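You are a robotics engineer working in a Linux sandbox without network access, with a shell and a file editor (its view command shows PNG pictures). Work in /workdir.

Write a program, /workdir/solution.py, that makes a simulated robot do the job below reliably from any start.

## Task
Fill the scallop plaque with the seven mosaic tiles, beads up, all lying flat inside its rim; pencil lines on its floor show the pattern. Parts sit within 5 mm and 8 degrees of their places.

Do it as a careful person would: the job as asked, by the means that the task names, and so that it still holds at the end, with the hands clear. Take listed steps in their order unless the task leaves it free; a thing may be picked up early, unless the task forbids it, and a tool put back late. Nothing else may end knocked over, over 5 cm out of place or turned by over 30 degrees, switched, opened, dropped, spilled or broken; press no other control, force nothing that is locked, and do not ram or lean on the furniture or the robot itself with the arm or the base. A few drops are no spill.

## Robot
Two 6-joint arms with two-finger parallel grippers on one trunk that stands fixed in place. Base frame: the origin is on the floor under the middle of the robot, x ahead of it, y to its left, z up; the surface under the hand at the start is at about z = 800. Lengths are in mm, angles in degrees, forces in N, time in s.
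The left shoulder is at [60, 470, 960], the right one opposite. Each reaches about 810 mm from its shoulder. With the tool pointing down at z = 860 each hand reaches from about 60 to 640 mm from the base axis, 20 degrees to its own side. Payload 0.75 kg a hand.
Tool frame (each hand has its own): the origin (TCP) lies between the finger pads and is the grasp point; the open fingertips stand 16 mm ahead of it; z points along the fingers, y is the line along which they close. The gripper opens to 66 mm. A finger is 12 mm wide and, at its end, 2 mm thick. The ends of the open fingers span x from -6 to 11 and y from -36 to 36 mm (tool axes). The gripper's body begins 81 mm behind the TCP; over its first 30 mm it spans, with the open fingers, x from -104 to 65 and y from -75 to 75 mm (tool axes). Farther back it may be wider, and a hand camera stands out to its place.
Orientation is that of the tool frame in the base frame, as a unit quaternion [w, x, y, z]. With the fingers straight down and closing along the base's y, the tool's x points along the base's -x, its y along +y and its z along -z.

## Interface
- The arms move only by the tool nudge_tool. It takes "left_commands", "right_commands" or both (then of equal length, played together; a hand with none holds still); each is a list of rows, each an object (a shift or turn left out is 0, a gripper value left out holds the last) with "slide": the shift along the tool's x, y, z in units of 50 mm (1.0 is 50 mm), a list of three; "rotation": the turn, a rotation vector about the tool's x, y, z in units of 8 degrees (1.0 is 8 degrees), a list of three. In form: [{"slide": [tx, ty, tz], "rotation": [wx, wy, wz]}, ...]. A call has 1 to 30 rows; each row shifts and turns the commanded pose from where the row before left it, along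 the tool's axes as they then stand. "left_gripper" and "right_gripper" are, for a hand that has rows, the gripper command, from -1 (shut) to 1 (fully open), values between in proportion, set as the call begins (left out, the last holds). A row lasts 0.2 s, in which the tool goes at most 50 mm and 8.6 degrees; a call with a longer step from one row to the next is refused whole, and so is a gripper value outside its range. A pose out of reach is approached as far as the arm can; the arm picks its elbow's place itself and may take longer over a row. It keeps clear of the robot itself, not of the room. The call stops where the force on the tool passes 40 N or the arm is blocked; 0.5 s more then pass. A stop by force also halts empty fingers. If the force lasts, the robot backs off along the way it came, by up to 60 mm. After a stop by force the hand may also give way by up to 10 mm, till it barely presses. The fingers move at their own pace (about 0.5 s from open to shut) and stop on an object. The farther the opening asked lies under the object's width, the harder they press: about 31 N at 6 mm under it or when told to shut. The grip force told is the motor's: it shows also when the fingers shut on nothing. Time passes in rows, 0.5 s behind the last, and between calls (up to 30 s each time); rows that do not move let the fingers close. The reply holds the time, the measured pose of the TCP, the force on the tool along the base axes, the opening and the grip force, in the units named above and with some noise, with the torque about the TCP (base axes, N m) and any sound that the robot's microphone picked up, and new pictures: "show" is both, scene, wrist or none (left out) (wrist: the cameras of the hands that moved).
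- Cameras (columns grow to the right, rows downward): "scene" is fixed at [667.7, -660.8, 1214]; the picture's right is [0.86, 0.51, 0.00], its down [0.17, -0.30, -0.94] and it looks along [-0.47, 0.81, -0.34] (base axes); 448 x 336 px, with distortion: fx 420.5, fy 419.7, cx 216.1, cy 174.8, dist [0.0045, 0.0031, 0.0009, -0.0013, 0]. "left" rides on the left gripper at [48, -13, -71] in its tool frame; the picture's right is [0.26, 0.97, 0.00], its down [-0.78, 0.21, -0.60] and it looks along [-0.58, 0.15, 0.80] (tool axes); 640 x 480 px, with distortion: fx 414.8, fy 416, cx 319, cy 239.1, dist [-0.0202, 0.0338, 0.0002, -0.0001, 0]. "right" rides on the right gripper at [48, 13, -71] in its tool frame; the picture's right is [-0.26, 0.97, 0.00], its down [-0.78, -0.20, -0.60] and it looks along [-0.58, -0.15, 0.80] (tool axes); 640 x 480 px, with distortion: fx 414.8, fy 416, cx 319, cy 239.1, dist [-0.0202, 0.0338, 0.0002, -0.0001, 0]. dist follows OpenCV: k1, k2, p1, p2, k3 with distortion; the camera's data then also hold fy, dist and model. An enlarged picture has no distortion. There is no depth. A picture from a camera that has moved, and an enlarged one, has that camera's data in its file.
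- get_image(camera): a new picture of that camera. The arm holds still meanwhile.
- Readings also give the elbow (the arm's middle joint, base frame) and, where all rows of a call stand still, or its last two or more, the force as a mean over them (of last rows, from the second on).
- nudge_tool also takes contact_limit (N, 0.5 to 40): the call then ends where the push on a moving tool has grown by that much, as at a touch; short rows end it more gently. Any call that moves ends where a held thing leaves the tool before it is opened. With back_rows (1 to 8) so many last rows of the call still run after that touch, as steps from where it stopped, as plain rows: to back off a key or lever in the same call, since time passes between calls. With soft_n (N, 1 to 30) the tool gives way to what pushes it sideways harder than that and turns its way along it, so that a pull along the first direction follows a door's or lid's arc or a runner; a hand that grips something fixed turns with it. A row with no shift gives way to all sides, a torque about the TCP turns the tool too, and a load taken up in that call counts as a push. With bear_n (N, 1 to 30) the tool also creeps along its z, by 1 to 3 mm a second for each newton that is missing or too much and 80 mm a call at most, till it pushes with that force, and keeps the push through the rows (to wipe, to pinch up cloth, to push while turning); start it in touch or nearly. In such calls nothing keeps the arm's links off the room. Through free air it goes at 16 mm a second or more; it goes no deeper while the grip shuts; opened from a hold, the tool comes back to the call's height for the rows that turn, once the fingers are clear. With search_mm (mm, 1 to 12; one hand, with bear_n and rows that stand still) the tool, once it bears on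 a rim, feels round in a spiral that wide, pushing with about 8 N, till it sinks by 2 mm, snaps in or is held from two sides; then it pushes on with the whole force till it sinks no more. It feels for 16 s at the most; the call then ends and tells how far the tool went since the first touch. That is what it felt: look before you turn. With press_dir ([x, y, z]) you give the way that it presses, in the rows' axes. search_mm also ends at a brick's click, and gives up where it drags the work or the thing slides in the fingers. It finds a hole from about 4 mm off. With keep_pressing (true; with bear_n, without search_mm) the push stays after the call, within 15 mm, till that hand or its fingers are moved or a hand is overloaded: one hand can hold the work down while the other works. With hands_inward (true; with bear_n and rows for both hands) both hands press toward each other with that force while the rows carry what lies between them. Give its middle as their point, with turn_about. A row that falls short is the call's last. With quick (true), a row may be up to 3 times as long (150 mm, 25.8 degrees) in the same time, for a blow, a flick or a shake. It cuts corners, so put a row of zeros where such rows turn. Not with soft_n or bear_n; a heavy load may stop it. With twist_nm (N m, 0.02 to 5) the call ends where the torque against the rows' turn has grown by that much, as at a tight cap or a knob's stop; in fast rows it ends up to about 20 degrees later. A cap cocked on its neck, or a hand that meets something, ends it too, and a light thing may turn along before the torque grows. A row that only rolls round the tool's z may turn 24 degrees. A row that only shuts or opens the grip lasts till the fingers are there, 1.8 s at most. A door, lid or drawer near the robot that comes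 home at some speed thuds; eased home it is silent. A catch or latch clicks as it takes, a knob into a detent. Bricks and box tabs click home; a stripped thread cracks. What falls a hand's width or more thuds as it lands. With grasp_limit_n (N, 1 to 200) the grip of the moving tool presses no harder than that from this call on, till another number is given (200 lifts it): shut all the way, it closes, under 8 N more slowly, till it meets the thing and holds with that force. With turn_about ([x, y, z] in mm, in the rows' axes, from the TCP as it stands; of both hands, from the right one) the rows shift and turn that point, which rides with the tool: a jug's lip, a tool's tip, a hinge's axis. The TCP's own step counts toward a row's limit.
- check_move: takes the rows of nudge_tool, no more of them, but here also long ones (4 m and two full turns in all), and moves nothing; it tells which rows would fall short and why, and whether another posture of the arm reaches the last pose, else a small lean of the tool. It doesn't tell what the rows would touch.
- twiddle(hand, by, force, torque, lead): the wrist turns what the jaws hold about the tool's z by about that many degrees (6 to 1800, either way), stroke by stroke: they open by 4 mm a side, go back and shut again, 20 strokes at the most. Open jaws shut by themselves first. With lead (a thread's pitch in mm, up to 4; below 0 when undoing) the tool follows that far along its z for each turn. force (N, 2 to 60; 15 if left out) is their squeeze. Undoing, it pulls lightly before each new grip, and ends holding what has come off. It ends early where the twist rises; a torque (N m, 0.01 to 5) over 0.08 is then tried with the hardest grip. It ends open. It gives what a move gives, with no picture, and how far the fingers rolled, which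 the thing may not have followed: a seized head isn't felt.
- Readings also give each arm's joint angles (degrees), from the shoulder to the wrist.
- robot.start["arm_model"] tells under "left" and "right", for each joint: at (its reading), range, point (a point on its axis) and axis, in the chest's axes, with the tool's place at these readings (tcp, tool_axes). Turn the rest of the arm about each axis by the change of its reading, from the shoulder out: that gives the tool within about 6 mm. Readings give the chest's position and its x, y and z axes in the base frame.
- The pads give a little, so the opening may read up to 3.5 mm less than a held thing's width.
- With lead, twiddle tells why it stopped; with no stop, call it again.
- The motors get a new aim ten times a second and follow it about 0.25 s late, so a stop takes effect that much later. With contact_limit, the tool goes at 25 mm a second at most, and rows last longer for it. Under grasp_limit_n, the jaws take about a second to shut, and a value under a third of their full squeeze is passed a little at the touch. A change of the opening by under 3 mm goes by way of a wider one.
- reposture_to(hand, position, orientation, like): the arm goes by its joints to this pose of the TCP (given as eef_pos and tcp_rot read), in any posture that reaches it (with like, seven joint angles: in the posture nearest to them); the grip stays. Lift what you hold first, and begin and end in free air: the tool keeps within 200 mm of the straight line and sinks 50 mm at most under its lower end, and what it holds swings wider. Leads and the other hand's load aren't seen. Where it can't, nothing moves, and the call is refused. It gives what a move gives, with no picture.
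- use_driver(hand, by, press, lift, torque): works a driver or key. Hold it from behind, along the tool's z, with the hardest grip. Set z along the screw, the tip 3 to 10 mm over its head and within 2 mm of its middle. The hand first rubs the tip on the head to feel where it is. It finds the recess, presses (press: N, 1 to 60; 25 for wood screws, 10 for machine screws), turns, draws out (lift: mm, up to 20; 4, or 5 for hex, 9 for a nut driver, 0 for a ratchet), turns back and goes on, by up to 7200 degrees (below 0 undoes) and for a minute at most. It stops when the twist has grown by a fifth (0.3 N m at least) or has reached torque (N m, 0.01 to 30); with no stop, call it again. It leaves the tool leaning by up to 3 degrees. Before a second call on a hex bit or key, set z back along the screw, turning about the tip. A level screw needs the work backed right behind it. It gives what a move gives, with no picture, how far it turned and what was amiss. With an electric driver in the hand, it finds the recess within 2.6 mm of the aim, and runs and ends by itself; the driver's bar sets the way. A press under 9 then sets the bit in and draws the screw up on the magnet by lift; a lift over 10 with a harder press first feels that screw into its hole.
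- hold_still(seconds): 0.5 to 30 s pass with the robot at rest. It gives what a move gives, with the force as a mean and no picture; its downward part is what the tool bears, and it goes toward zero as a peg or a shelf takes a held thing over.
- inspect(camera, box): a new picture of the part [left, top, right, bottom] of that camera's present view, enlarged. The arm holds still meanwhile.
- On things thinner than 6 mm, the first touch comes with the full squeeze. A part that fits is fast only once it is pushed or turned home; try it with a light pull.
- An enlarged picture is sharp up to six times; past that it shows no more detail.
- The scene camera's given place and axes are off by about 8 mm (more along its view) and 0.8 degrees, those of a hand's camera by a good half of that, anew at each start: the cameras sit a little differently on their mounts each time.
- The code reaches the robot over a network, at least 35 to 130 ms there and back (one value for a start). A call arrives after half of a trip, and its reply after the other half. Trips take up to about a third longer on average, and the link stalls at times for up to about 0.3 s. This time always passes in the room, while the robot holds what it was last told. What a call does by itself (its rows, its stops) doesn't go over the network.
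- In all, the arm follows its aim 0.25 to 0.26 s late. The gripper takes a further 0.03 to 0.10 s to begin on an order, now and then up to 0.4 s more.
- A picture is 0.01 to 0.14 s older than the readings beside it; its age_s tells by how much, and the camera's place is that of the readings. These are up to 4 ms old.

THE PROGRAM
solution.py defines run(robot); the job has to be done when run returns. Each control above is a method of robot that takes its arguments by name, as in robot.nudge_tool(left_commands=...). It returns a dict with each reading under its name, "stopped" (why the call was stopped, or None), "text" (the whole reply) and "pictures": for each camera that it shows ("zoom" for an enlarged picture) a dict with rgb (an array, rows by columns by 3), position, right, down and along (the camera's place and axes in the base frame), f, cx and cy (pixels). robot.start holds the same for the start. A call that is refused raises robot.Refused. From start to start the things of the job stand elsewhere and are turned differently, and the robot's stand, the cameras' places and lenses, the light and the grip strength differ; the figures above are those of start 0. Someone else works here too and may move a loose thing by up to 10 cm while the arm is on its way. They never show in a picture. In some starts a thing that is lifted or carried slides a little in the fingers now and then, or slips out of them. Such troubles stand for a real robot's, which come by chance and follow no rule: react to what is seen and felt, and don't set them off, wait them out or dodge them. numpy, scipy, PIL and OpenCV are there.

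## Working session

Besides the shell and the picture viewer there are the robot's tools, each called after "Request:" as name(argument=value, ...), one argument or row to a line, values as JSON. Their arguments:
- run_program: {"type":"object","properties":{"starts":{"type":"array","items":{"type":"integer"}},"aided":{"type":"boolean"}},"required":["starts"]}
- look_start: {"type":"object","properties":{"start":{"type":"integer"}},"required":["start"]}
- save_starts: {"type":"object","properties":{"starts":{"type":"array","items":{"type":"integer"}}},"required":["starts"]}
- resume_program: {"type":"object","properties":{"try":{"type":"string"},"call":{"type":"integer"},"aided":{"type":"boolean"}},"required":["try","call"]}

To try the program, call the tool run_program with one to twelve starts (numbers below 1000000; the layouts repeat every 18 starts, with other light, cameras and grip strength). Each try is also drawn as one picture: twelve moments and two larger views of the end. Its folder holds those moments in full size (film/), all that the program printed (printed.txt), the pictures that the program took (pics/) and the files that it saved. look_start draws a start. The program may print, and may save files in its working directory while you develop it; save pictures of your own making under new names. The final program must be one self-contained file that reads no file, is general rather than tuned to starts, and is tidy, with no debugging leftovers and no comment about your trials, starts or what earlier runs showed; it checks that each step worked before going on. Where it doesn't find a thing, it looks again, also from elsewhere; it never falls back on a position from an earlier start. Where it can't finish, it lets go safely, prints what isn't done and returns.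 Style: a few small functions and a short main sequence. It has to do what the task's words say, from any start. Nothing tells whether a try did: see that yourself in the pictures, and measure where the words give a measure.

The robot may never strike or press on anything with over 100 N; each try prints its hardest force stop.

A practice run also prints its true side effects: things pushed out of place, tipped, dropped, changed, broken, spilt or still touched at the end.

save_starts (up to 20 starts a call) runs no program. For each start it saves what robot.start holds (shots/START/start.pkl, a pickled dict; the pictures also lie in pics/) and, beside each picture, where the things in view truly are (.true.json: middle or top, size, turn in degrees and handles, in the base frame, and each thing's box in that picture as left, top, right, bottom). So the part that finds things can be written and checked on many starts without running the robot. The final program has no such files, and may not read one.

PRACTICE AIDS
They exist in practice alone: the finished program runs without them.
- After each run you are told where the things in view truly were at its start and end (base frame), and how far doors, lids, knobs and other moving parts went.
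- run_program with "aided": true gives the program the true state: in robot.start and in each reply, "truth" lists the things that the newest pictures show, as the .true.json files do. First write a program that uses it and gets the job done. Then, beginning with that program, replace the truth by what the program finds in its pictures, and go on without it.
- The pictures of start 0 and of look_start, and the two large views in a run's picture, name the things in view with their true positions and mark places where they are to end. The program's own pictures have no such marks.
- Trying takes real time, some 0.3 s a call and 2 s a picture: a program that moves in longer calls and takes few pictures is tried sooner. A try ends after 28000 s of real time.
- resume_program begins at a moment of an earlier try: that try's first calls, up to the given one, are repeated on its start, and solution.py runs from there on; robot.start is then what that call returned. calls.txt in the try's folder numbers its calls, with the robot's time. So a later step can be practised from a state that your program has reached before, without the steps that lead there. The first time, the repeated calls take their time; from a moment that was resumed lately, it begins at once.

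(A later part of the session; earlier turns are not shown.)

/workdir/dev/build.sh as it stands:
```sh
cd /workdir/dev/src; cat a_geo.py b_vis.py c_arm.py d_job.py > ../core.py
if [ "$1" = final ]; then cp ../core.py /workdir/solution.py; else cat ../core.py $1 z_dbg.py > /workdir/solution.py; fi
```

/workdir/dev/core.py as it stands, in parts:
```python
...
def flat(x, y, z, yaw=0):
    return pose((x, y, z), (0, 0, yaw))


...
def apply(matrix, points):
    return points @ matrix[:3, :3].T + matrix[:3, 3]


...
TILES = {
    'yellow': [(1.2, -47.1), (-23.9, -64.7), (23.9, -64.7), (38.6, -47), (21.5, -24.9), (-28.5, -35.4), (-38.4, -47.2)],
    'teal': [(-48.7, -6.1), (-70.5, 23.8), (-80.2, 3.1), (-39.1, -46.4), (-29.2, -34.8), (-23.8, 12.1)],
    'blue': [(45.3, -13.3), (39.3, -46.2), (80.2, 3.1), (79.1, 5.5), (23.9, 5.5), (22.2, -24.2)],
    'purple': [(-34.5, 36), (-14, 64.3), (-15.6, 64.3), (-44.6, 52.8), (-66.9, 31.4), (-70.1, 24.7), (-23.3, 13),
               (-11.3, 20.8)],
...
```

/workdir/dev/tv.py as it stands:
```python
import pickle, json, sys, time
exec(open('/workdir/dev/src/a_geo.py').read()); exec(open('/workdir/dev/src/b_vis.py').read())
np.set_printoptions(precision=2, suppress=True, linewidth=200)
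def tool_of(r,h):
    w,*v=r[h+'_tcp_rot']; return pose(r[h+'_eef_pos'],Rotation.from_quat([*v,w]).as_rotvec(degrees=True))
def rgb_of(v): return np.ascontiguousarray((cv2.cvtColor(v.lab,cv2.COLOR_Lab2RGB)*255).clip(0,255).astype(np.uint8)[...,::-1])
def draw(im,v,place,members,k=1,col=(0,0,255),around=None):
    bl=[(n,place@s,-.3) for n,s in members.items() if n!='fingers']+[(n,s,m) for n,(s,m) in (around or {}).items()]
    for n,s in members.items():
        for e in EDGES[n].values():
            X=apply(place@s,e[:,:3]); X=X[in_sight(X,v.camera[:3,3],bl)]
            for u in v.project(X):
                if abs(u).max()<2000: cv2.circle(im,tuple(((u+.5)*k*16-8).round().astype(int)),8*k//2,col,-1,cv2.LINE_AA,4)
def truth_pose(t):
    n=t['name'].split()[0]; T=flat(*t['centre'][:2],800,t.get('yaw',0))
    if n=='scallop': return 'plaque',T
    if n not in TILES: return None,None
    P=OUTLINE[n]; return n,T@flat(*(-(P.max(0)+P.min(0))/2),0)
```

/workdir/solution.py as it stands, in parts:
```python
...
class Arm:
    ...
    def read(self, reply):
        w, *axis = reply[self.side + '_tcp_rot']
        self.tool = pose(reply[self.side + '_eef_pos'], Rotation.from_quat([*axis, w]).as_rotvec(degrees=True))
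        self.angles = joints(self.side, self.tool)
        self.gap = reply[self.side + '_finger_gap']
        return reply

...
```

```bash
cd /workdir; for s in 75 10 11; do echo == $s; grep "ROUTE\|SETBACK\|locate blue\| hold" runs/024_start$s/trace.txt | cut -c1-170 | tail -70; done
```

```text
== 75
[0 0]  locate blue [610.8  40.  803.3  -0.7  15.   -8.5] [(np.float64(0.63), 74)]
[16 34] ROUTE yellow [432.1 -83.  799.1  -2.   -0.3  10.4] 56 cost 10.9 right 60 0 [390. -60. 800.   0.   0. -30.]
[31 52]  hold yellow bead [ 2.3 10.3] axis -0.3 yaw -59.8 0.66
[33 55]  hold yellow bead [ 2.4 10.2] axis -0.3 yaw -59.9 0.73
[50 80] ROUTE yellow [391.3 -57.8 800.1   0.8  -0.3 -29.9] 56 cost 6.7 left 330 -17 None
[69 106]  hold yellow bead [1.7 9.1] axis -16.8 yaw 30.9 0.67
[97 138] ROUTE teal [ 419.3 -275.2  799.5   -0.4    2.4  146.2] 77 cost 10.7 right 240 0 [390. -60. 800.   0.   0. 180.]
[113 163]  hold teal bead [3.6 9.4] axis 0.1 yaw 119.9 0.78
[115 166]  hold teal bead [3.7 9.4] axis 0.1 yaw 119.9 0.79
[132 191] ROUTE teal [ 390.8  -58.6  800.1    0.3    0.5 -179.9] 77 cost 6.7 left 120 -17 None
[149 217]  hold teal bead [1.7 8.9] axis -16.8 yaw -118.6 0.69
[177 248] ROUTE blue [610.8  40.  803.3  -0.7  15.   -8.5] 81 cost inf left 0 0 None
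[177 248] SETBACK the blue tile is not where it was
[179 254]  locate blue [605.5  40.3 804.6   1.   -0.7 -93.2] [(np.float64(0.8), 149)]
[187 265] SETBACK the blue tile seems out of reach
[190 270] ROUTE blue [605.5  40.3 804.6   1.   -0.7 -93.2] 85 cost 22.6 left 75 -43 None
[192 277]  locate blue [597.3  35.  805.6   0.6  -0.2 -94.1] [(np.float64(0.77), 130)]
[205 291]  hold blue bead [ 4.8 10.3] axis -42.1 yaw -79.6 0.61
[233 322] ROUTE purple [ 549.5 -253.7  801.3   -2.4    2.8  136.7] 129 cost 24.6 right 165 -43 [ 410.  -60.  800.   -0.   -0. -150.]
[249 346]  hold purple bead [ 4.4 10.4] axis -41.9 yaw -159.7 0.69
[251 349]  hold purple bead [ 4.3 10.3] axis -41.6 yaw -160.1 0.64
[266 372] ROUTE purple [ 411.2  -58.3  803.9    0.3   -0.4 -149.2] 129 cost 7.0 left 90 -17 None
[283 398]  hold purple bead [ 3.4 10.8] axis -16.7 yaw -90.3 0.57
[311 430] ROUTE orange [563.7 332.  810.8  -0.6  -0.8 113.5] 134 cost 28.8 left 270 -43 [510. 340. 800.   0.   0. 180.]
[326 451]  hold orange bead [ 4.4 11.1] axis -42.5 yaw 90.0 0.58
[328 454]  hold orange bead [ 4.4 11. ] axis -42.6 yaw 90.1 0.59
[345 479] ROUTE orange [ 512.3  339.9  801.2    1.6    0.2 -179.8] 134 cost 10.4 left 105 0 [530. 360. 800.   0.   0. -60.]
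[361 501]  hold orange bead [2.3 8.6] axis 0.4 yaw -104.9 0.75
[363 506]  hold orange bead [2.3 8.4] axis 0.4 yaw -105.1 0.77
[380 531] ROUTE orange [532.  359.5 799.4   0.4  -0.7 -60. ] 134 cost 5.8 left 45 -17 None
[396 549]  hold orange bead [ 2.3 11.3] axis -23.9 yaw -44.9 0.64
[424 582] ROUTE green [428.7 246.9 802.5  -2.2   1.  174.9] 150 cost 7.8 left 195 17 None
[439 603]  hold green bead [ 3.4 11.5] axis 17.0 yaw 164.2 0.81
[467 636] ROUTE pink [568.1 245.2 808.9   0.7  -1.8 -75.1] 179 cost 21.0 left 15 -43 [570. 320. 800.   0.   0. -60.]
[482 660]  hold pink bead [ 4.7 11.6] axis -41.7 yaw -19.9 0.73
[484 662]  hold pink bead [ 4.7 11.6] axis -41.9 yaw -20.0 0.75
[501 687] ROUTE pink [572.3 320.8 799.9   0.8  -0.6 -60.3] 180 cost 21.0 left 15 -43 [570. 340. 800.   0.   0. -60.]
[504 692] SETBACK the pink tile needs another grasp
[504 692] ROUTE pink [572.7 323.7 797.6   2.6   0.4 -60.2] 180 cost 21.1 left 90 -43 [570. 340. 800.   0.   0. -60.]
[519 713]  hold pink bead [ 4.3 10.8] axis -42.6 yaw -90.1 0.73
[521 715]  hold pink bead [ 4.3 10.7] axis -42.2 yaw -90.0 0.72
[537 738] ROUTE pink [572.6 339.9 802.3   0.5  -0.3 -60.5] 181 cost 21.0 left 75 -43 [570. 340. 800.   0.   0. -60.]
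[553 757]  hold pink bead [ 4.4 11.4] axis -42.4 yaw -79.2 0.68
[555 759]  hold pink bead [ 4.4 11.4] axis -42.4 yaw -79.2 0.68
[571 782] ROUTE pink [573.5 339.5 802.    0.4  -1.  -60.3] 181 cost 21.0 left 75 -43 [570. 340. 800.   0.   0. -60.]
[587 802]  hold pink bead [ 5.1 12. ] axis -42.8 yaw -79.0 0.67
[589 803]  hold pink bead [ 5.1 12. ] axis -42.7 yaw -79.1 0.68
[605 827] ROUTE pink [573.8 338.6 802.4   0.4  -1.1 -60.2] 181 cost 21.0 left 75 -43 [570. 340. 800.   0.   0. -60.]
[621 846]  hold pink bead [ 5.1 11.9] axis -42.8 yaw -79.1 0.69
[623 847]  hold pink bead [ 5.1 11.8] axis -42.8 yaw -79.0 0.68
[640 872] ROUTE pink [573.8 338.9 801.8   0.6  -0.8 -60.3] 181 cost 21.0 left 75 -43 [570. 340. 800.   0.   0. -60.]
[656 891]  hold pink bead [ 5.2 11.7] axis -42.8 yaw -78.9 0.67
[658 892]  hold pink bead [ 5.1 11.7] axis -42.8 yaw -78.9 0.68
[674 916] ROUTE pink [571.4 339.  801.3   0.4   0.  -60.6] 181 cost 21.0 left 75 -43 [570. 340. 800.   0.   0. -60.]
[690 934]  hold pink bead [ 4.6 12.2] axis -42.8 yaw -79.0 0.69
[692 936]  hold pink bead [ 4.6 12.2] axis -42.7 yaw -79.0 0.69
[709 961] ROUTE pink [573.1 339.3 801.2   0.6  -0.4 -60.6] 181 cost 21.0 left 75 -43 [570. 340. 800.   0.   0. -60.]
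[725 980]  hold pink bead [ 4.7 12.4] axis -42.7 yaw -79.0 0.68
[727 982]  hold pink bead [ 4.7 12.3] axis -42.6 yaw -79.0 0.68
[743 1005] ROUTE pink [572.1 339.  801.6   0.5  -0.2 -61. ] 181 cost 21.0 left 75 -43 [570. 340. 800.   0.   0. -60.]
[759 1024]  hold pink bead [ 4.6 11.8] axis -42.5 yaw -79.1 0.69
[761 1026]  hold pink bead [ 4.6 11.7] axis -42.5 yaw -79.1 0.68
[778 1051] ROUTE pink [575.1 339.  802.2   0.7  -1.3 -60.4] 181 cost 21.0 left 75 -43 [570. 340. 800.   0.   0. -60.]
[794 1070]  hold pink bead [ 4.4 11.4] axis -42.4 yaw -79.0 0.68
[796 1072]  hold pink bead [ 4.4 11.4] axis -42.3 yaw -79.0 0.68
[813 1097] ROUTE pink [573.7 340.2 801.5   0.6  -0.9 -60.1] 181 cost 21.0 left 75 -43 [570. 340. 800.   0.   0. -60.]
[829 1116]  hold pink bead [ 5.4 11.1] axis -42.9 yaw -79.2 0.67
[831 1118]  hold pink bead [ 5.4 11.2] axis -42.9 yaw -79.2 0.68
== 10
[5 12]  locate blue [603.1 120.7 799.   -3.5   4.2  24.5] [(np.float64(0.86), 131)]
[11 20] ROUTE yellow [ 385.2 -225.   804.8   -1.5    0.4   66.6] 27 cost 8.6 right 30 0 [330. -40. 800.   0.   0. -30.]
[27 41]  hold yellow bead [ 4.2 10.2] axis -0.3 yaw -30.1 0.71
[29 45]  hold yellow bead [ 4.3 10.1] axis -0.2 yaw -29.9 0.75
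[46 69] ROUTE yellow [331.5 -38.2 799.1   0.7  -0.3 -30.3] 27 cost 4.0 left 330 -9 None
[63 92]  hold yellow bead [ 3.9 10.5] axis -9.4 yaw 30.3 0.75
[91 121] ROUTE teal [ 535.8 -163.3  802.3   -1.5   -0.5  -40.2] 39 cost 9.3 right 105 -9 [330. -40. 800.  -0.  -0. -90.]
[107 143]  hold teal bead [3.  9.9] axis -9.0 yaw -104.9 0.78
[109 146]  hold teal bead [ 3.1 10. ] axis -9.0 yaw -104.9 0.81
[126 170] ROUTE teal [330.7 -38.9 800.2   0.3   0.1 -89.8] 39 cost 4.3 left 75 -9 None
[143 193]  hold teal bead [ 3.5 11.9] axis -9.4 yaw -75.1 0.78
[175 225] ROUTE blue [603.1 120.7 799.   -3.5   4.2  24.5] 49 cost 20.3 left 285 -43 [330. 240. 800.   0.   0. -60.]
[177 233]  locate blue [621.7 146.9 812.2  -3.8   3.2  29.1] [(np.float64(0.76), 129)]
[190 245]  hold blue bead [ 5.7 10.4] axis -42.4 yaw 78.6 0.67
[192 249]  hold blue bead [ 6.  10.4] axis -43.1 yaw 78.1 0.65
[206 269] ROUTE blue [331.2 238.5 807.7  -0.6  -0.4 -59.7] 49 cost 2.2 left 0 0 None
[208 272]  locate blue [317.3 226.9 803.6  -4.2  -0.4 -60.4] [(np.float64(0.88), 145)]
[221 285]  hold blue bead [ 2.6 10.2] axis -0.1 yaw -0.3 0.77
[249 314] ROUTE purple [ 404.4 -127.8  802.4   -0.6   -0.5 -121.7] 101 cost 7.2 right 180 0 [ 330.  -40.  800.   -0.   -0. -120.]
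[265 337]  hold purple bead [2.8 9.9] axis -0.3 yaw 179.7 0.72
[267 339]  hold purple bead [2.8 9.9] axis -0.3 yaw 179.7 0.76
[284 363] ROUTE purple [ 330.7  -37.8  799.5    0.7    0.4 -120.4] 101 cost 3.1 left 90 -9 None
[301 386]  hold purple bead [ 3.6 11. ] axis -9.0 yaw -89.5 0.69
[329 416] ROUTE orange [ 499.8  342.4  805.5   -2.7   -3.7 -117.3] 117 cost 2.6 left 30 0 None
[344 435]  hold orange bead [3.5 8.2] axis 0.2 yaw -30.4 0.77
[372 466] ROUTE green [552.4 206.8 791.7  -4.1   2.8  24.3] 156 cost 19.9 left 15 -43 [570. 300. 800.   0.   0.   0.]
[387 488]  hold green bead [ 3.9 10.4] axis -42.9 yaw -20.3 0.62
[389 491]  hold green bead [ 3.8 10.3] axis -43.1 yaw -20.1 0.59
[406 514] ROUTE green [572.4 298.8 799.5  -0.4  -0.5   0. ] 156 cost 19.6 left 60 -43 [530. 200. 800.   0.   0. -60.]
[422 534]  hold green bead [5.  9.7] axis -44.0 yaw -67.3 0.58
[424 537]  hold green bead [5.9 7.8] axis -45.5 yaw -68.6 0.62
[440 560] ROUTE green [532.1 199.2 802.1  -0.1  -0.8 -59.9] 156 cost 2.3 left 75 0 None
[456 577]  hold green bead [3.6 9.9] axis -0.0 yaw -74.7 0.80
[484 608] ROUTE pink [383.1 342.9 792.9  -3.5   2.9   7. ] 197 cost 3.3 left 0 0 None
[499 626]  hold pink bead [3.5 9.3] axis -0.3 yaw -0.5 0.78
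== 11
[0 0]  locate blue [ 522.8  357.1  796.2   -6.5    1.7 -172.5] [(np.float64(0.82), 143)]
[11 21] ROUTE yellow [580.2  50.4 803.4  -1.1  -1.6  -4. ] 29 cost 20.5 left 345 -43 [390.  40. 800.   0.   0.  30.]
[15 28] SETBACK the yellow tile is not where it was
[18 33] ROUTE yellow [640.8  91.4 778.9   2.7   3.4  -7.2] 30 cost 23.6 left 315 -43 [430.  60. 800.   0.   0. -30.]
[33 50]  hold yellow bead [ 5.1 10.6] axis -44.7 yaw 53.8 0.69
[35 53]  hold yellow bead [ 5.1 10.9] axis -44.5 yaw 53.8 0.71
[50 74] ROUTE yellow [432.9  58.1 803.7  -0.6  -0.3 -29.4] 30 cost 4.1 left 255 0 None
[66 92]  hold yellow bead [2.7 9.8] axis 0.2 yaw 104.8 0.74
[94 124] ROUTE teal [ 568.  -211.2  799.     3.    -1.2 -118. ] 35 cost 21.1 right 225 -43 [ 450.   60.  800.   -0.   -0. -150.]
[110 147]  hold teal bead [ 3.2 13.9] axis -42.2 yaw 126.6 0.69
[112 150]  hold teal bead [ 3.1 14.4] axis -42.1 yaw 126.7 0.67
[129 175] ROUTE teal [ 451.8   64.4  799.6    0.8    1.  -150. ] 35 cost 3.6 left 150 -9 None
[148 200] SETBACK the teal tile does not sit in the fingers
[149 202] SETBACK the teal tile is not where it was
[154 209] ROUTE teal [ 449.5   67.8  794.9    0.1    2.8 -147.1] 36 cost 5.6 left 105 -9 None
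[169 227]  hold teal bead [3.  9.6] axis -9.1 yaw -104.7 0.78
[199 258] ROUTE blue [ 522.8  357.1  796.2   -6.5    1.7 -172.5] 45 cost 3.1 left 75 0 None
[201 262]  locate blue [ 533.4  357.   799.5   -6.3    1.3 -171.9] [(np.float64(0.88), 145)]
[214 275]  hold blue bead [3.3 7.7] axis 0.3 yaw -75.4 0.78
[246 308] ROUTE purple [ 437.6  -61.9  803.8    0.6   -1.2 -114.8] 92 cost 9.7 right 210 -9 [390.   0. 800.   0.   0. 180.]
[262 333]  hold purple bead [ 2.6 11.7] axis -9.0 yaw 149.8 0.64
[264 336]  hold purple bead [ 2.5 11.7] axis -9.2 yaw 149.7 0.63
[281 361] ROUTE purple [ 391.3    3.1  799.8    0.6    0.8 -179.9] 92 cost 4.7 left 135 -9 None
[298 384]  hold purple bead [1.9 8.8] axis -8.8 yaw -134.5 0.71
[326 414] ROUTE orange [630.7 387.  776.2   5.9   0.1 155.3] 94 cost 505.1 left 180 -9 None
[341 432]  hold orange bead [ 3.2 10.9] axis -8.9 yaw 179.8 0.68
[371 465] ROUTE green [407.7 359.  802.8   3.4   2.5  56.2] 110 cost 5.5 left 195 0 None
[386 486]  hold green bead [3.3 8.5] axis 0.1 yaw 165.4 0.80
[412 517] ROUTE pink [ 481.1  475.   811.7   -0.    11.1 -142.5] 142 cost 2.8 left 180 0 None
[427 537]  hold pink bead [1.2 8.4] axis 0.3 yaw -179.9 0.78
```

```bash
cd /workdir; sh dev/build.sh final; cp solution.py dev/good_1715.py; wc -l solution.py; awk 'length>120' solution.py; grep -n "open(\|pickle\|truth\|_forced\|dev \|start [0-9]\|trial" solution.py; python -m pyflakes solution.py 2>&1 | head; python -c "import ast;ast.parse(open('solution.py').read());print('ok')"; grep -n "print(" solution.py
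```

```text
1097 solution.py
python3.13: No module named pyflakes
ok
698:        print(setback)
1096:    print(f"Not done: these tiles are not in their cells: {', '.join(left)}." if left else 'All seven tiles are laid.')
```

Request:
run_program(
  starts=[90,91,92,93,94,95,96,97,98,99,100,101],
)

```text
start 90: the program ran to its end; ended at 470 s after 408 calls; force stops 0; side effects: none; picture: runs/025_start90/film.png
truly, at the start (base frame, mm): scallop plaque middle [423.0, 157.0, 811.0], turned 7.0 degrees; yellow mosaic tile middle [404.0, 8.0, 812.0], turned 39.0 degrees; teal mosaic tile middle [312.0, -146.0, 812.0], turned -21.0 degrees; pink mosaic tile middle [536.0, 437.0, 812.0], turned 65.0 degrees; blue mosaic tile middle [412.0, 355.0, 812.0], turned -22.0 degrees; purple mosaic tile middle [444.0, -137.0, 812.0], turned -1.0 degrees; green mosaic tile middle [313.0, 304.0, 812.0], turned 2.0 degrees; orange mosaic tile middle [389.0, 439.0, 812.0], turned 1.0 degrees; dark tag with a powdered star middle [655.0, 395.0, 801.0], turned -81.0 degrees; cream chipboard tag middle [655.0, 300.0, 801.0], turned -94.0 degrees; printed sheet of ice creams middle [712.0, 17.0, 801.0], its own corners [[663.0, 59.0, 800.0], [661.0, -21.0, 800.0], [761.0, -24.0, 800.0], [763.0, 56.0, 800.0]], 100% lying open
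truly, at the end (base frame, mm): scallop plaque middle [423.0, 157.0, 811.0], turned 7.0 degrees; yellow mosaic tile middle [429.0, 113.0, 828.0], turned 7.0 degrees; teal mosaic tile middle [372.0, 141.0, 828.0], turned 7.0 degrees; pink mosaic tile middle [422.0, 150.0, 828.0], turned 6.0 degrees; blue mosaic tile middle [477.0, 144.0, 828.0], turned 7.0 degrees; purple mosaic tile middle [378.0, 192.0, 828.0], turned 7.0 degrees; green mosaic tile middle [432.0, 197.0, 828.0], turned 7.0 degrees; orange mosaic tile middle [470.0, 193.0, 828.0], turned 7.0 degrees; glue cap middle [560.0, -450.0, 813.0], turned -90.0 degrees; bottle of craft glue middle [626.0, -536.0, 887.0], turned -70.0 degrees; silver filigree bead middle [642.0, -438.0, 828.0], turned 137.0 degrees; pearl middle [647.0, -450.0, 824.0], turned -10.0 degrees; pearl middle [656.0, -472.0, 827.0], turned 71.0 degrees; pearl middle [658.0, -446.0, 829.0], turned 18.0 degrees; pearl middle [657.0, -436.0, 823.0], turned 36.0 degrees; white bowl of pearls middle [660.0, -454.0, 828.0], turned -90.0 degrees
the teal tile does not sit in the fingers
the teal tile is not where it was
All seven tiles are laid.

start 91: the program ran to its end; ended at 483 s after 414 calls; force stops 0; side effects: none; picture: runs/025_start91/film.png
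truly, at the start (base frame, mm): scallop plaque middle [459.0, 196.0, 811.0], turned -99.0 degrees; yellow mosaic tile middle [467.0, -23.0, 812.0], turned -56.0 degrees; teal mosaic tile middle [349.0, -114.0, 812.0], turned 90.0 degrees; pink mosaic tile middle [366.0, 369.0, 812.0], turned 76.0 degrees; blue mosaic tile middle [521.0, 362.0, 812.0], turned -10.0 degrees; purple mosaic tile middle [345.0, 5.0, 812.0], turned 106.0 degrees; green mosaic tile middle [314.0, 218.0, 812.0], turned 152.0 degrees; orange mosaic tile middle [531.0, 453.0, 812.0], turned -57.0 degrees; cream chipboard tag middle [655.0, 350.0, 801.0], turned -94.0 degrees; dark tag with a powdered star middle [655.0, 445.0, 801.0], turned -81.0 degrees
truly, at the end (base frame, mm): scallop plaque middle [459.0, 196.0, 811.0], turned -99.0 degrees; yellow mosaic tile middle [416.0, 202.0, 828.0], turned -100.0 degrees; teal mosaic tile middle [456.0, 250.0, 828.0], turned -99.0 degrees; pink mosaic tile middle [454.0, 199.0, 828.0], turned -100.0 degrees; blue mosaic tile middle [431.0, 148.0, 828.0], turned -100.0 degrees; purple mosaic tile middle [504.0, 231.0, 828.0], turned -99.0 degrees; green mosaic tile middle [495.0, 176.0, 828.0], turned -100.0 degrees; orange mosaic tile middle [480.0, 141.0, 828.0], turned -100.0 degrees; glue cap middle [560.0, -400.0, 813.0], turned -90.0 degrees; bottle of craft glue middle [626.0, -486.0, 887.0], turned -70.0 degrees; wide flat brush middle [603.0, -598.0, 804.0], turned -9.0 degrees; round brush middle [596.0, -617.0, 803.0], turned -6.0 degrees; silver filigree bead middle [642.0, -388.0, 828.0], turned 137.0 degrees; pearl middle [647.0, -400.0, 824.0], turned -10.0 degrees; black brush in the water pot middle [668.0, -529.0, 863.0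], turned 53.0 degrees; fine liner brush middle [612.0, -612.0, 803.0], turned -8.0 degrees
truly, parts that move: switch of the heat tool slides from 0 (shut) to 10 (open) mm: 0 at the start, 0 to 0 on the way, 0 at the end
the yellow tile does not sit in the fingers
the yellow tile is not where it was
the right arm was stopped: stopped in row 6 (right hand): the held thing left the tool; the commanded pose is now the measured one
the teal tile is not where it was
the teal tile is not where it was
All seven tiles are laid.

start 92: the program ran to its end; ended at 526 s after 435 calls; force stops 0; side effects: none; picture: runs/025_start92/film.png
truly, at the start (base frame, mm): scallop plaque middle [302.0, 131.0, 811.0], turned -85.0 degrees; yellow mosaic tile middle [425.0, -114.0, 812.0], turned 172.0 degrees; teal mosaic tile middle [285.0, -145.0, 812.0], turned 116.0 degrees; pink mosaic tile middle [315.0, 357.0, 812.0], turned -175.0 degrees; blue mosaic tile middle [437.0, 304.0, 812.0], turned -32.0 degrees; purple mosaic tile middle [263.0, -30.0, 812.0], turned -145.0 degrees; green mosaic tile middle [479.0, 396.0, 812.0], turned 60.0 degrees; orange mosaic tile middle [473.0, 182.0, 812.0], turned -119.0 degrees; glue cap middle [510.0, -500.0, 813.0], turned -90.0 degrees; bottle of craft glue middle [576.0, -586.0, 887.0], turned -70.0 degrees; pearl middle [582.0, -518.0, 825.0], turned 33.0 degrees; silver filigree bead middle [592.0, -488.0, 828.0], turned 137.0 degrees; pearl middle [586.0, -505.0, 823.0], turned -171.0 degrees; pearl middle [594.0, -511.0, 825.0], turned -19.0 degrees; pearl middle [594.0, -524.0, 827.0], turned 66.0 degrees; pearl middle [597.0, -500.0, 824.0], turned -10.0 degrees
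truly, at the end (base frame, mm): scallop plaque middle [302.0, 131.0, 811.0], turned -85.0 degrees; yellow mosaic tile middle [258.0, 127.0, 828.0], turned -85.0 degrees; teal mosaic tile middle [286.0, 183.0, 828.0], turned -85.0 degrees; pink mosaic tile middle [296.0, 135.0, 828.0], turned -84.0 degrees; blue mosaic tile middle [286.0, 79.0, 828.0], turned -85.0 degrees; purple mosaic tile middle [337.0, 177.0, 828.0], turned -84.0 degrees; green mosaic tile middle [342.0, 122.0, 828.0], turned -85.0 degrees; orange mosaic tile middle [338.0, 85.0, 828.0], turned -85.0 degrees; glue cap middle [510.0, -500.0, 813.0], turned -90.0 degrees; bottle of craft glue middle [576.0, -586.0, 887.0], turned -70.0 degrees; silver filigree bead middle [592.0, -488.0, 828.0], turned 137.0 degrees; pearl middle [594.0, -511.0, 825.0], turned -19.0 degrees; pearl middle [594.0, -524.0, 827.0], turned 66.0 degrees; pearl middle [597.0, -500.0, 824.0], turned -10.0 degrees; pearl middle [608.0, -496.0, 829.0], turned 18.0 degrees; pearl middle [607.0, -486.0, 823.0], turned 36.0 degrees
the yellow tile does not sit in the fingers
the yellow tile is not where it was
the yellow tile is not where it was
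the blue tile does not sit in the fingers
the blue tile is not where it was
All seven tiles are laid.

start 93: the program ran to its end; ended at 622 s after 480 calls; force stops 0; side effects: none; picture: runs/025_start93/film.png
truly, at the start (base frame, mm): scallop plaque middle [473.0, 83.0, 811.0], turned -91.0 degrees; yellow mosaic tile middle [420.0, -61.0, 812.0], turned 11.0 degrees; teal mosaic tile middle [426.0, -262.0, 812.0], turned 147.0 degrees; pink mosaic tile middle [558.0, 252.0, 812.0], turned -74.0 degrees; blue mosaic tile middle [595.0, 41.0, 812.0], turned -92.0 degrees; purple mosaic tile middle [534.0, -234.0, 812.0], turned 137.0 degrees; green mosaic tile middle [415.0, 255.0, 812.0], turned 176.0 degrees; orange mosaic tile middle [548.0, 339.0, 812.0], turned 114.0 degrees
truly, at the end (base frame, mm): scallop plaque middle [473.0, 83.0, 811.0], turned -91.0 degrees; yellow mosaic tile middle [429.0, 84.0, 828.0], turned -92.0 degrees; teal mosaic tile middle [463.0, 136.0, 828.0], turned -91.0 degrees; pink mosaic tile middle [468.0, 86.0, 828.0], turned -91.0 degrees; blue mosaic tile middle [453.0, 32.0, 828.0], turned -91.0 degrees; purple mosaic tile middle [514.0, 123.0, 828.0], turned -91.0 degrees; green mosaic tile middle [511.0, 68.0, 828.0], turned -91.0 degrees; orange mosaic tile middle [502.0, 32.0, 828.0], turned -91.0 degrees; glue cap middle [660.0, -550.0, 813.0], turned -90.0 degrees
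the yellow tile is not where it was
All seven tiles are laid.

start 94: the program ran to its end; ended at 409 s after 356 calls; force stops 0; side effects: none; picture: runs/025_start94/film.png
truly, at the start (base frame, mm): scallop plaque middle [322.0, 81.0, 811.0], turned -75.0 degrees; yellow mosaic tile middle [266.0, -170.0, 812.0], turned -61.0 degrees; teal mosaic tile middle [389.0, -270.0, 812.0], turned -50.0 degrees; pink mosaic tile middle [255.0, 290.0, 812.0], turned 70.0 degrees; blue mosaic tile middle [411.0, 268.0, 812.0], turned -160.0 degrees; purple mosaic tile middle [362.0, -118.0, 812.0], turned 133.0 degrees; green mosaic tile middle [501.0, 114.0, 812.0], turned 41.0 degrees; orange mosaic tile middle [478.0, 350.0, 812.0], turned 90.0 degrees; cream chipboard tag middle [605.0, 250.0, 801.0], turned -94.0 degrees; dark tag with a powdered star middle [605.0, 345.0, 801.0], turned -81.0 degrees; printed sheet of ice creams middle [662.0, -33.0, 801.0], its own corners [[613.0, 9.0, 800.0], [611.0, -71.0, 800.0], [711.0, -74.0, 800.0], [713.0, 6.0, 800.0]], 100% lying open
truly, at the end (base frame, mm): scallop plaque middle [322.0, 81.0, 811.0], turned -75.0 degrees; yellow mosaic tile middle [279.0, 69.0, 828.0], turned -75.0 degrees; teal mosaic tile middle [298.0, 129.0, 828.0], turned -74.0 degrees; pink mosaic tile middle [315.0, 81.0, 828.0], turned -75.0 degrees; blue mosaic tile middle [316.0, 26.0, 828.0], turned -75.0 degrees; purple mosaic tile middle [348.0, 132.0, 828.0], turned -74.0 degrees; green mosaic tile middle [364.0, 79.0, 828.0], turned -75.0 degrees; orange mosaic tile middle [364.0, 41.0, 828.0], turned -75.0 degrees; glue cap middle [510.0, -500.0, 813.0], turned -90.0 degrees; bottle of craft glue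 middle [576.0, -586.0, 887.0], turned -70.0 degrees; silver filigree bead middle [592.0, -488.0, 828.0], turned 137.0 degrees; pearl middle [594.0, -511.0, 825.0], turned -19.0 degrees; pearl middle [594.0, -524.0, 827.0], turned 66.0 degrees; pearl middle [597.0, -500.0, 824.0], turned -10.0 degrees; pearl middle [608.0, -496.0, 829.0], turned 18.0 degrees; pearl middle [607.0, -486.0, 823.0], turned 36.0 degrees
All seven tiles are laid.

start 95: the program ran to its end; ended at 480 s after 393 calls; force stops 0; side effects: none; picture: runs/025_start95/film.png
truly, at the start (base frame, mm): scallop plaque middle [362.0, 88.0, 811.0], turned -91.0 degrees; yellow mosaic tile middle [414.0, -118.0, 812.0], turned -82.0 degrees; teal mosaic tile middle [462.0, -237.0, 812.0], turned 23.0 degrees; pink mosaic tile middle [465.0, 238.0, 812.0], turned 162.0 degrees; blue mosaic tile middle [359.0, 307.0, 812.0], turned -47.0 degrees; purple mosaic tile middle [340.0, -178.0, 812.0], turned 89.0 degrees; green mosaic tile middle [578.0, 97.0, 812.0], turned -146.0 degrees; orange mosaic tile middle [299.0, 393.0, 812.0], turned -94.0 degrees; cream chipboard tag middle [655.0, 250.0, 801.0], turned -94.0 degrees; dark tag with a powdered star middle [655.0, 345.0, 801.0], turned -81.0 degrees
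truly, at the end (base frame, mm): scallop plaque middle [362.0, 88.0, 811.0], turned -91.0 degrees; yellow mosaic tile middle [318.0, 88.0, 828.0], turned -91.0 degrees; teal mosaic tile middle [353.0, 140.0, 828.0], turned -91.0 degrees; pink mosaic tile middle [356.0, 90.0, 828.0], turned -91.0 degrees; blue mosaic tile middle [340.0, 37.0, 828.0], turned -91.0 degrees; purple mosaic tile middle [402.0, 129.0, 828.0], turned -91.0 degrees; green mosaic tile middle [401.0, 73.0, 828.0], turned -91.0 degrees; orange mosaic tile middle [390.0, 36.0, 828.0], turned -91.0 degrees; glue cap middle [560.0, -500.0, 813.0], turned -90.0 degrees; bottle of craft glue middle [626.0, -586.0, 887.0], turned -70.0 degrees; silver filigree bead middle [642.0, -488.0, 828.0], turned 137.0 degrees; pearl middle [647.0, -500.0, 824.0], turned -10.0 degrees; pearl middle [658.0, -496.0, 829.0], turned 18.0 degrees; pearl middle [657.0, -486.0, 823.0], turned 36.0 degrees; pearl middle [656.0, -522.0, 827.0], turned 71.0 degrees; white bowl of pearls middle [660.0, -504.0, 828.0], turned -90.0 degrees
All seven tiles are laid.

start 96: the program ran to its end; ended at 595 s after 478 calls; force stops 0; side effects: none; picture: runs/025_start96/film.png
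truly, at the start (base frame, mm): scallop plaque middle [483.0, 41.0, 811.0], turned -161.0 degrees; yellow mosaic tile middle [477.0, -103.0, 812.0], turned -3.0 degrees; teal mosaic tile middle [513.0, -203.0, 812.0], turned 149.0 degrees; pink mosaic tile middle [415.0, 317.0, 812.0], turned -62.0 degrees; blue mosaic tile middle [549.0, 211.0, 812.0], turned 34.0 degrees; purple mosaic tile middle [400.0, -246.0, 812.0], turned -119.0 degrees; green mosaic tile middle [452.0, 190.0, 812.0], turned 3.0 degrees; orange mosaic tile middle [631.0, 266.0, 812.0], turned -99.0 degrees
truly, at the end (base frame, mm): scallop plaque middle [483.0, 41.0, 811.0], turned -161.0 degrees; yellow mosaic tile middle [468.0, 83.0, 828.0], turned -161.0 degrees; teal mosaic tile middle [528.0, 69.0, 828.0], turned -161.0 degrees; pink mosaic tile middle [482.0, 49.0, 828.0], turned -161.0 degrees; blue mosaic tile middle [428.0, 44.0, 828.0], turned -161.0 degrees; purple mosaic tile middle [534.0, 19.0, 828.0], turned -161.0 degrees; green mosaic tile middle [482.0, 0.0, 828.0], turned -161.0 degrees; orange mosaic tile middle [443.0, -4.0, 828.0], turned -161.0 degrees; glue cap middle [660.0, -550.0, 813.0], turned -90.0 degrees
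truly, parts that move: switch of the heat tool slides from 0 (shut) to 10 (open) mm: 0 at the start, 0 to 0 on the way, 0 at the end
the teal tile is not where it was
All seven tiles are laid.

start 97: the program ran to its end; ended at 453 s after 362 calls; force stops 0; side effects: none; picture: runs/025_start97/film.png
truly, at the start (base frame, mm): scallop plaque middle [348.0, -4.0, 811.0], turned -18.0 degrees; yellow mosaic tile middle [268.0, -172.0, 812.0], turned 175.0 degrees; teal mosaic tile middle [279.0, -247.0, 812.0], turned -72.0 degrees; pink mosaic tile middle [250.0, 318.0, 812.0], turned 73.0 degrees; blue mosaic tile middle [412.0, 245.0, 812.0], turned -56.0 degrees; purple mosaic tile middle [374.0, -216.0, 812.0], turned 73.0 degrees; green mosaic tile middle [310.0, 176.0, 812.0], turned -86.0 degrees; orange mosaic tile middle [465.0, 362.0, 812.0], turned 79.0 degrees; printed sheet of ice creams middle [662.0, -83.0, 801.0], its own corners [[613.0, -41.0, 800.0], [611.0, -121.0, 800.0], [711.0, -124.0, 800.0], [713.0, -44.0, 800.0]], 100% lying open; pale pink flower middle [698.0, -265.0, 827.0], turned -90.0 degrees; cream chipboard tag middle [605.0, 200.0, 801.0], turned -94.0 degrees; periwinkle daisy middle [743.0, -150.0, 818.0], turned -61.0 degrees; mint daisy middle [746.0, -122.0, 813.0], turned -61.0 degrees
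truly, at the end (base frame, mm): scallop plaque middle [348.0, -4.0, 811.0], turned -18.0 degrees; yellow mosaic tile middle [334.0, -47.0, 828.0], turned -18.0 degrees; teal mosaic tile middle [295.0, 3.0, 828.0], turned -18.0 degrees; pink mosaic tile middle [343.0, -10.0, 828.0], turned -18.0 degrees; blue mosaic tile middle [390.0, -40.0, 828.0], turned -18.0 degrees; purple mosaic tile middle [322.0, 47.0, 828.0], turned -18.0 degrees; green mosaic tile middle [373.0, 29.0, 828.0], turned -18.0 degrees; orange mosaic tile middle [406.0, 8.0, 828.0], turned -19.0 degrees; glue cap middle [510.0, -550.0, 813.0], turned -90.0 degrees; bottle of craft glue middle [576.0, -636.0, 887.0], turned -70.0 degrees; silver filigree bead middle [592.0, -538.0, 828.0], turned 137.0 degrees; pearl middle [594.0, -561.0, 825.0], turned -19.0 degrees; pearl middle [597.0, -550.0, 824.0], turned -10.0 degrees; pearl middle [594.0, -574.0, 827.0], turned 66.0 degrees; pearl middle [608.0, -546.0, 829.0], turned 18.0 degrees; pearl middle [607.0, -536.0, 823.0], turned 36.0 degrees
truly, parts that move: switch of the heat tool slides from 0 (shut) to 10 (open) mm: 0 at the start, 0 to 0 on the way, 0 at the end
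All seven tiles are laid.

start 98: the program ran to its end; ended at 522 s after 401 calls; force stops 0; side effects: none; picture: runs/025_start98/film.png
truly, at the start (base frame, mm): scallop plaque middle [348.0, 66.0, 811.0], turned -93.0 degrees; yellow mosaic tile middle [239.0, -91.0, 812.0], turned -18.0 degrees; teal mosaic tile middle [399.0, -250.0, 812.0], turned 90.0 degrees; pink mosaic tile middle [295.0, 350.0, 812.0], turned 81.0 degrees; blue mosaic tile middle [391.0, 279.0, 812.0], turned 159.0 degrees; purple mosaic tile middle [264.0, -215.0, 812.0], turned -150.0 degrees; green mosaic tile middle [282.0, 243.0, 812.0], turned -14.0 degrees; orange mosaic tile middle [501.0, 154.0, 812.0], turned -85.0 degrees; dark tag with a powdered star middle [605.0, 295.0, 801.0], turned -81.0 degrees; cream chipboard tag middle [605.0, 200.0, 801.0], turned -94.0 degrees
truly, at the end (base frame, mm): scallop plaque middle [348.0, 66.0, 811.0], turned -93.0 degrees; yellow mosaic tile middle [304.0, 68.0, 828.0], turned -93.0 degrees; teal mosaic tile middle [341.0, 119.0, 828.0], turned -93.0 degrees; pink mosaic tile middle [342.0, 69.0, 828.0], turned -94.0 degrees; blue mosaic tile middle [325.0, 16.0, 828.0], turned -93.0 degrees; purple mosaic tile middle [390.0, 105.0, 828.0], turned -93.0 degrees; green mosaic tile middle [386.0, 50.0, 828.0], turned -93.0 degrees; orange mosaic tile middle [375.0, 14.0, 828.0], turned -93.0 degrees; glue cap middle [510.0, -550.0, 813.0], turned -90.0 degrees; bottle of craft glue middle [576.0, -636.0, 887.0], turned -70.0 degrees; silver filigree bead middle [592.0, -538.0, 828.0], turned 137.0 degrees; pearl middle [594.0, -561.0, 825.0], turned -19.0 degrees; pearl middle [597.0, -550.0, 824.0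], turned -10.0 degrees; pearl middle [594.0, -574.0, 827.0], turned 66.0 degrees; pearl middle [608.0, -546.0, 829.0], turned 18.0 degrees; pearl middle [607.0, -536.0, 823.0], turned 36.0 degrees
truly, parts that move: switch of the heat tool slides from 0 (shut) to 10 (open) mm: 0 at the start, 0 to 0 on the way, 0 at the end
the purple tile is not where it was
the orange tile is not where it was
All seven tiles are laid.

start 99: the program ran to its end; ended at 453 s after 397 calls; force stops 0; side effects: none; picture: runs/025_start99/film.png
truly, at the start (base frame, mm): scallop plaque middle [317.0, 143.0, 811.0], turned -80.0 degrees; yellow mosaic tile middle [409.0, -68.0, 812.0], turned 124.0 degrees; teal mosaic tile middle [351.0, -162.0, 812.0], turned 101.0 degrees; pink mosaic tile middle [243.0, 331.0, 812.0], turned -121.0 degrees; blue mosaic tile middle [472.0, 119.0, 812.0], turned 99.0 degrees; purple mosaic tile middle [268.0, -18.0, 812.0], turned 65.0 degrees; green mosaic tile middle [352.0, 392.0, 812.0], turned 74.0 degrees; orange mosaic tile middle [466.0, 245.0, 812.0], turned 9.0 degrees; dark tag with a powdered star middle [605.0, 345.0, 801.0], turned -81.0 degrees; cream chipboard tag middle [605.0, 250.0, 801.0], turned -94.0 degrees; printed sheet of ice creams middle [662.0, -33.0, 801.0], its own corners [[613.0, 9.0, 800.0], [611.0, -71.0, 800.0], [711.0, -74.0, 800.0], [713.0, 6.0, 800.0]], 100% lying open; pale pink flower middle [698.0, -215.0, 827.0], turned -90.0 degrees; periwinkle daisy middle [743.0, -100.0, 818.0], turned -61.0 degrees; mint daisy middle [746.0, -72.0, 813.0], turned -61.0 degrees
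truly, at the end (base frame, mm): scallop plaque middle [317.0, 143.0, 811.0], turned -80.0 degrees; yellow mosaic tile middle [275.0, 135.0, 828.0], turned -79.0 degrees; teal mosaic tile middle [297.0, 193.0, 828.0], turned -80.0 degrees; pink mosaic tile middle [310.0, 145.0, 828.0], turned -79.0 degrees; blue mosaic tile middle [307.0, 89.0, 828.0], turned -80.0 degrees; purple mosaic tile middle [348.0, 191.0, 828.0], turned -80.0 degrees; green mosaic tile middle [358.0, 137.0, 828.0], turned -80.0 degrees; orange mosaic tile middle [357.0, 100.0, 828.0], turned -80.0 degrees; glue cap middle [510.0, -500.0, 813.0], turned -90.0 degrees; bottle of craft glue middle [576.0, -586.0, 887.0], turned -70.0 degrees; silver filigree bead middle [592.0, -488.0, 828.0], turned 137.0 degrees; pearl middle [594.0, -511.0, 825.0], turned -19.0 degrees; pearl middle [594.0, -524.0, 827.0], turned 66.0 degrees; pearl middle [597.0, -500.0, 824.0], turned -10.0 degrees; pearl middle [608.0, -496.0, 829.0], turned 18.0 degrees; pearl middle [607.0, -486.0, 823.0], turned 36.0 degrees
truly, parts that move: switch of the heat tool slides from 0 (shut) to 10 (open) mm: 0 at the start, 0 to 0 on the way, 0 at the end
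the orange tile is not where it was
All seven tiles are laid.

start 100: the program ran to its end; ended at 608 s after 477 calls; force stops 0; side effects: none; picture: runs/025_start100/film.png
truly, at the start (base frame, mm): scallop plaque middle [417.0, 123.0, 811.0], turned -99.0 degrees; yellow mosaic tile middle [382.0, -215.0, 812.0], turned 67.0 degrees; teal mosaic tile middle [525.0, -152.0, 812.0], turned -39.0 degrees; pink mosaic tile middle [405.0, 369.0, 812.0], turned 3.0 degrees; blue mosaic tile middle [619.0, 127.0, 812.0], turned 22.0 degrees; purple mosaic tile middle [407.0, -115.0, 812.0], turned -121.0 degrees; green mosaic tile middle [568.0, 218.0, 812.0], turned 22.0 degrees; orange mosaic tile middle [509.0, 359.0, 812.0], turned -121.0 degrees
truly, at the end (base frame, mm): scallop plaque middle [417.0, 123.0, 811.0], turned -99.0 degrees; yellow mosaic tile middle [373.0, 129.0, 828.0], turned -99.0 degrees; teal mosaic tile middle [415.0, 175.0, 828.0], turned -99.0 degrees; pink mosaic tile middle [411.0, 125.0, 828.0], turned -100.0 degrees; blue mosaic tile middle [389.0, 75.0, 828.0], turned -99.0 degrees; purple mosaic tile middle [462.0, 158.0, 828.0], turned -98.0 degrees; green mosaic tile middle [453.0, 102.0, 828.0], turned -99.0 degrees; orange mosaic tile middle [438.0, 67.0, 828.0], turned -99.0 degrees; glue cap middle [610.0, -500.0, 813.0], turned -90.0 degrees; bottle of craft glue middle [676.0, -586.0, 887.0], turned -70.0 degrees; pearl middle [697.0, -500.0, 824.0], turned -10.0 degrees; pearl middle [708.0, -496.0, 829.0], turned 18.0 degrees; pearl middle [707.0, -486.0, 823.0], turned 36.0 degrees; pearl middle [706.0, -522.0, 827.0], turned 71.0 degrees; white bowl of pearls middle [710.0, -504.0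, 828.0], turned -90.0 degrees; silver filigree bead middle [711.0, -508.0, 825.0], turned 99.0 degrees
the green tile is not where it was
the pink tile is not where it was
the pink tile is not where it was
All seven tiles are laid.

start 101: the program ran to its end; ended at 537 s after 448 calls; force stops 0; side effects: none; picture: runs/025_start101/film.png
truly, at the start (base frame, mm): scallop plaque middle [536.0, 203.0, 811.0], turned -169.0 degrees; yellow mosaic tile middle [568.0, 58.0, 812.0], turned -4.0 degrees; teal mosaic tile middle [547.0, -193.0, 812.0], turned -120.0 degrees; pink mosaic tile middle [465.0, 478.0, 812.0], turned 140.0 degrees; blue mosaic tile middle [535.0, 362.0, 812.0], turned -169.0 degrees; purple mosaic tile middle [435.0, -54.0, 812.0], turned -115.0 degrees; green mosaic tile middle [428.0, 353.0, 812.0], turned 59.0 degrees; orange mosaic tile middle [633.0, 382.0, 812.0], turned 159.0 degrees
truly, at the end (base frame, mm): scallop plaque middle [536.0, 203.0, 811.0], turned -169.0 degrees; yellow mosaic tile middle [527.0, 247.0, 828.0], turned -169.0 degrees; teal mosaic tile middle [584.0, 225.0, 828.0], turned -169.0 degrees; pink mosaic tile middle [536.0, 211.0, 828.0], turned -170.0 degrees; blue mosaic tile middle [482.0, 214.0, 828.0], turned -169.0 degrees; purple mosaic tile middle [584.0, 172.0, 828.0], turned -168.0 degrees; green mosaic tile middle [530.0, 162.0, 828.0], turned -169.0 degrees; orange mosaic tile middle [491.0, 165.0, 828.0], turned -169.0 degrees; glue cap middle [660.0, -450.0, 813.0], turned -90.0 degrees; bottle of craft glue middle [726.0, -536.0, 887.0], turned -70.0 degrees
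truly, parts that move: switch of the heat tool slides from 0 (shut) to 10 (open) mm: 0 at the start, 0 to 0 on the way, 0 at the end
the yellow tile is not where it was
All seven tiles are laid.
```

```bash
cd /workdir/dev; ls ../runs/025_start90; cat > meas.py <<'E'
import sys
from tv import *
order=['yellow','teal','pink','blue','purple','green','orange']
def check(s,p,ts):
    P=flat(p[0],p[1],800,p[2]); worst=[]
    for n,(x,y,yaw) in zip(order,ts):
        c=np.array(TILES[n][1:]); m=(c.max(0)+c.min(0))/2
        worst.append((norm(apply(inv(P),np.array([x,y,800.]))[:2]-m),abs((yaw-p[2]+180)%360-180)))
    print(s,np.max(worst,0))
D={90:((423,157,7),[(429,113,7),(372,141,7),(422,150,6),(477,144,7),(378,192,7),(432,197,7),(470,193,7)]),
91:((459,196,-99),[(416,202,-100),(456,250,-99),(454,199,-100),(431,148,-100),(504,231,-99),(495,176,-100),(480,141,-100)]),
92:((302,131,-85),[(258,127,-85),(286,183,-85),(296,135,-84),(286,79,-85),(337,177,-84),(342,122,-85),(338,85,-85)]),
93:((473,83,-91),[(429,84,-92),(463,136,-91),(468,86,-91),(453,32,-91),(514,123,-91),(511,68,-91),(502,32,-91)]),
94:((322,81,-75),[(279,69,-75),(298,129,-74),(315,81,-75),(316,26,-75),(348,132,-74),(364,79,-75),(364,41,-75)]),
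95:((362,88,-91),[(318,88,-91),(353,140,-91),(356,90,-91),(340,37,-91),(402,129,-91),(401,73,-91),(390,36,-91)]),
96:((483,41,-161),[(468,83,-161),(528,69,-161),(482,49,-161),(428,44,-161),(534,19,-161),(482,0,-161),(443,-4,-161)]),
97:((348,-4,-18),[(334,-47,-18),(295,3,-18),(343,-10,-18),(390,-40,-18),(322,47,-18),(373,29,-18),(406,8,-19)]),
98:((348,66,-93),[(304,68,-93),(341,119,-93),(342,69,-94),(325,16,-93),(390,105,-93),(386,50,-93),(375,14,-93)]),
99:((317,143,-80),[(275,135,-79),(297,193,-80),(310,145,-79),(307,89,-80),(348,191,-80),(358,137,-80),(357,100,-80)]),
100:((417,123,-99),[(373,129,-99),(415,175,-99),(411,125,-100),(389,75,-99),(462,158,-98),(453,102,-99),(438,67,-99)]),
101:((536,203,-169),[(527,247,-169),(584,225,-169),(536,211,-170),(482,214,-169),(584,172,-168),(530,162,-169),(491,165,-169)])}
if __name__=='__main__':
    for s,(p,ts) in D.items(): check(s,p,ts)
E
python meas.py
```

```text
calls.txt
film
film.png
pics
printed.txt
solution.py
90 [1.73 1.  ]
91 [1.85 1.  ]
92 [2.43 1.  ]
93 [2.16 1.  ]
94 [2.17 1.  ]
95 [2.38 0.  ]
96 [2.95 0.  ]
97 [2.09 1.  ]
98 [1.64 1.  ]
99 [2.11 1.  ]
100 [2.54 1.  ]
101 [2.45 1.  ]
```

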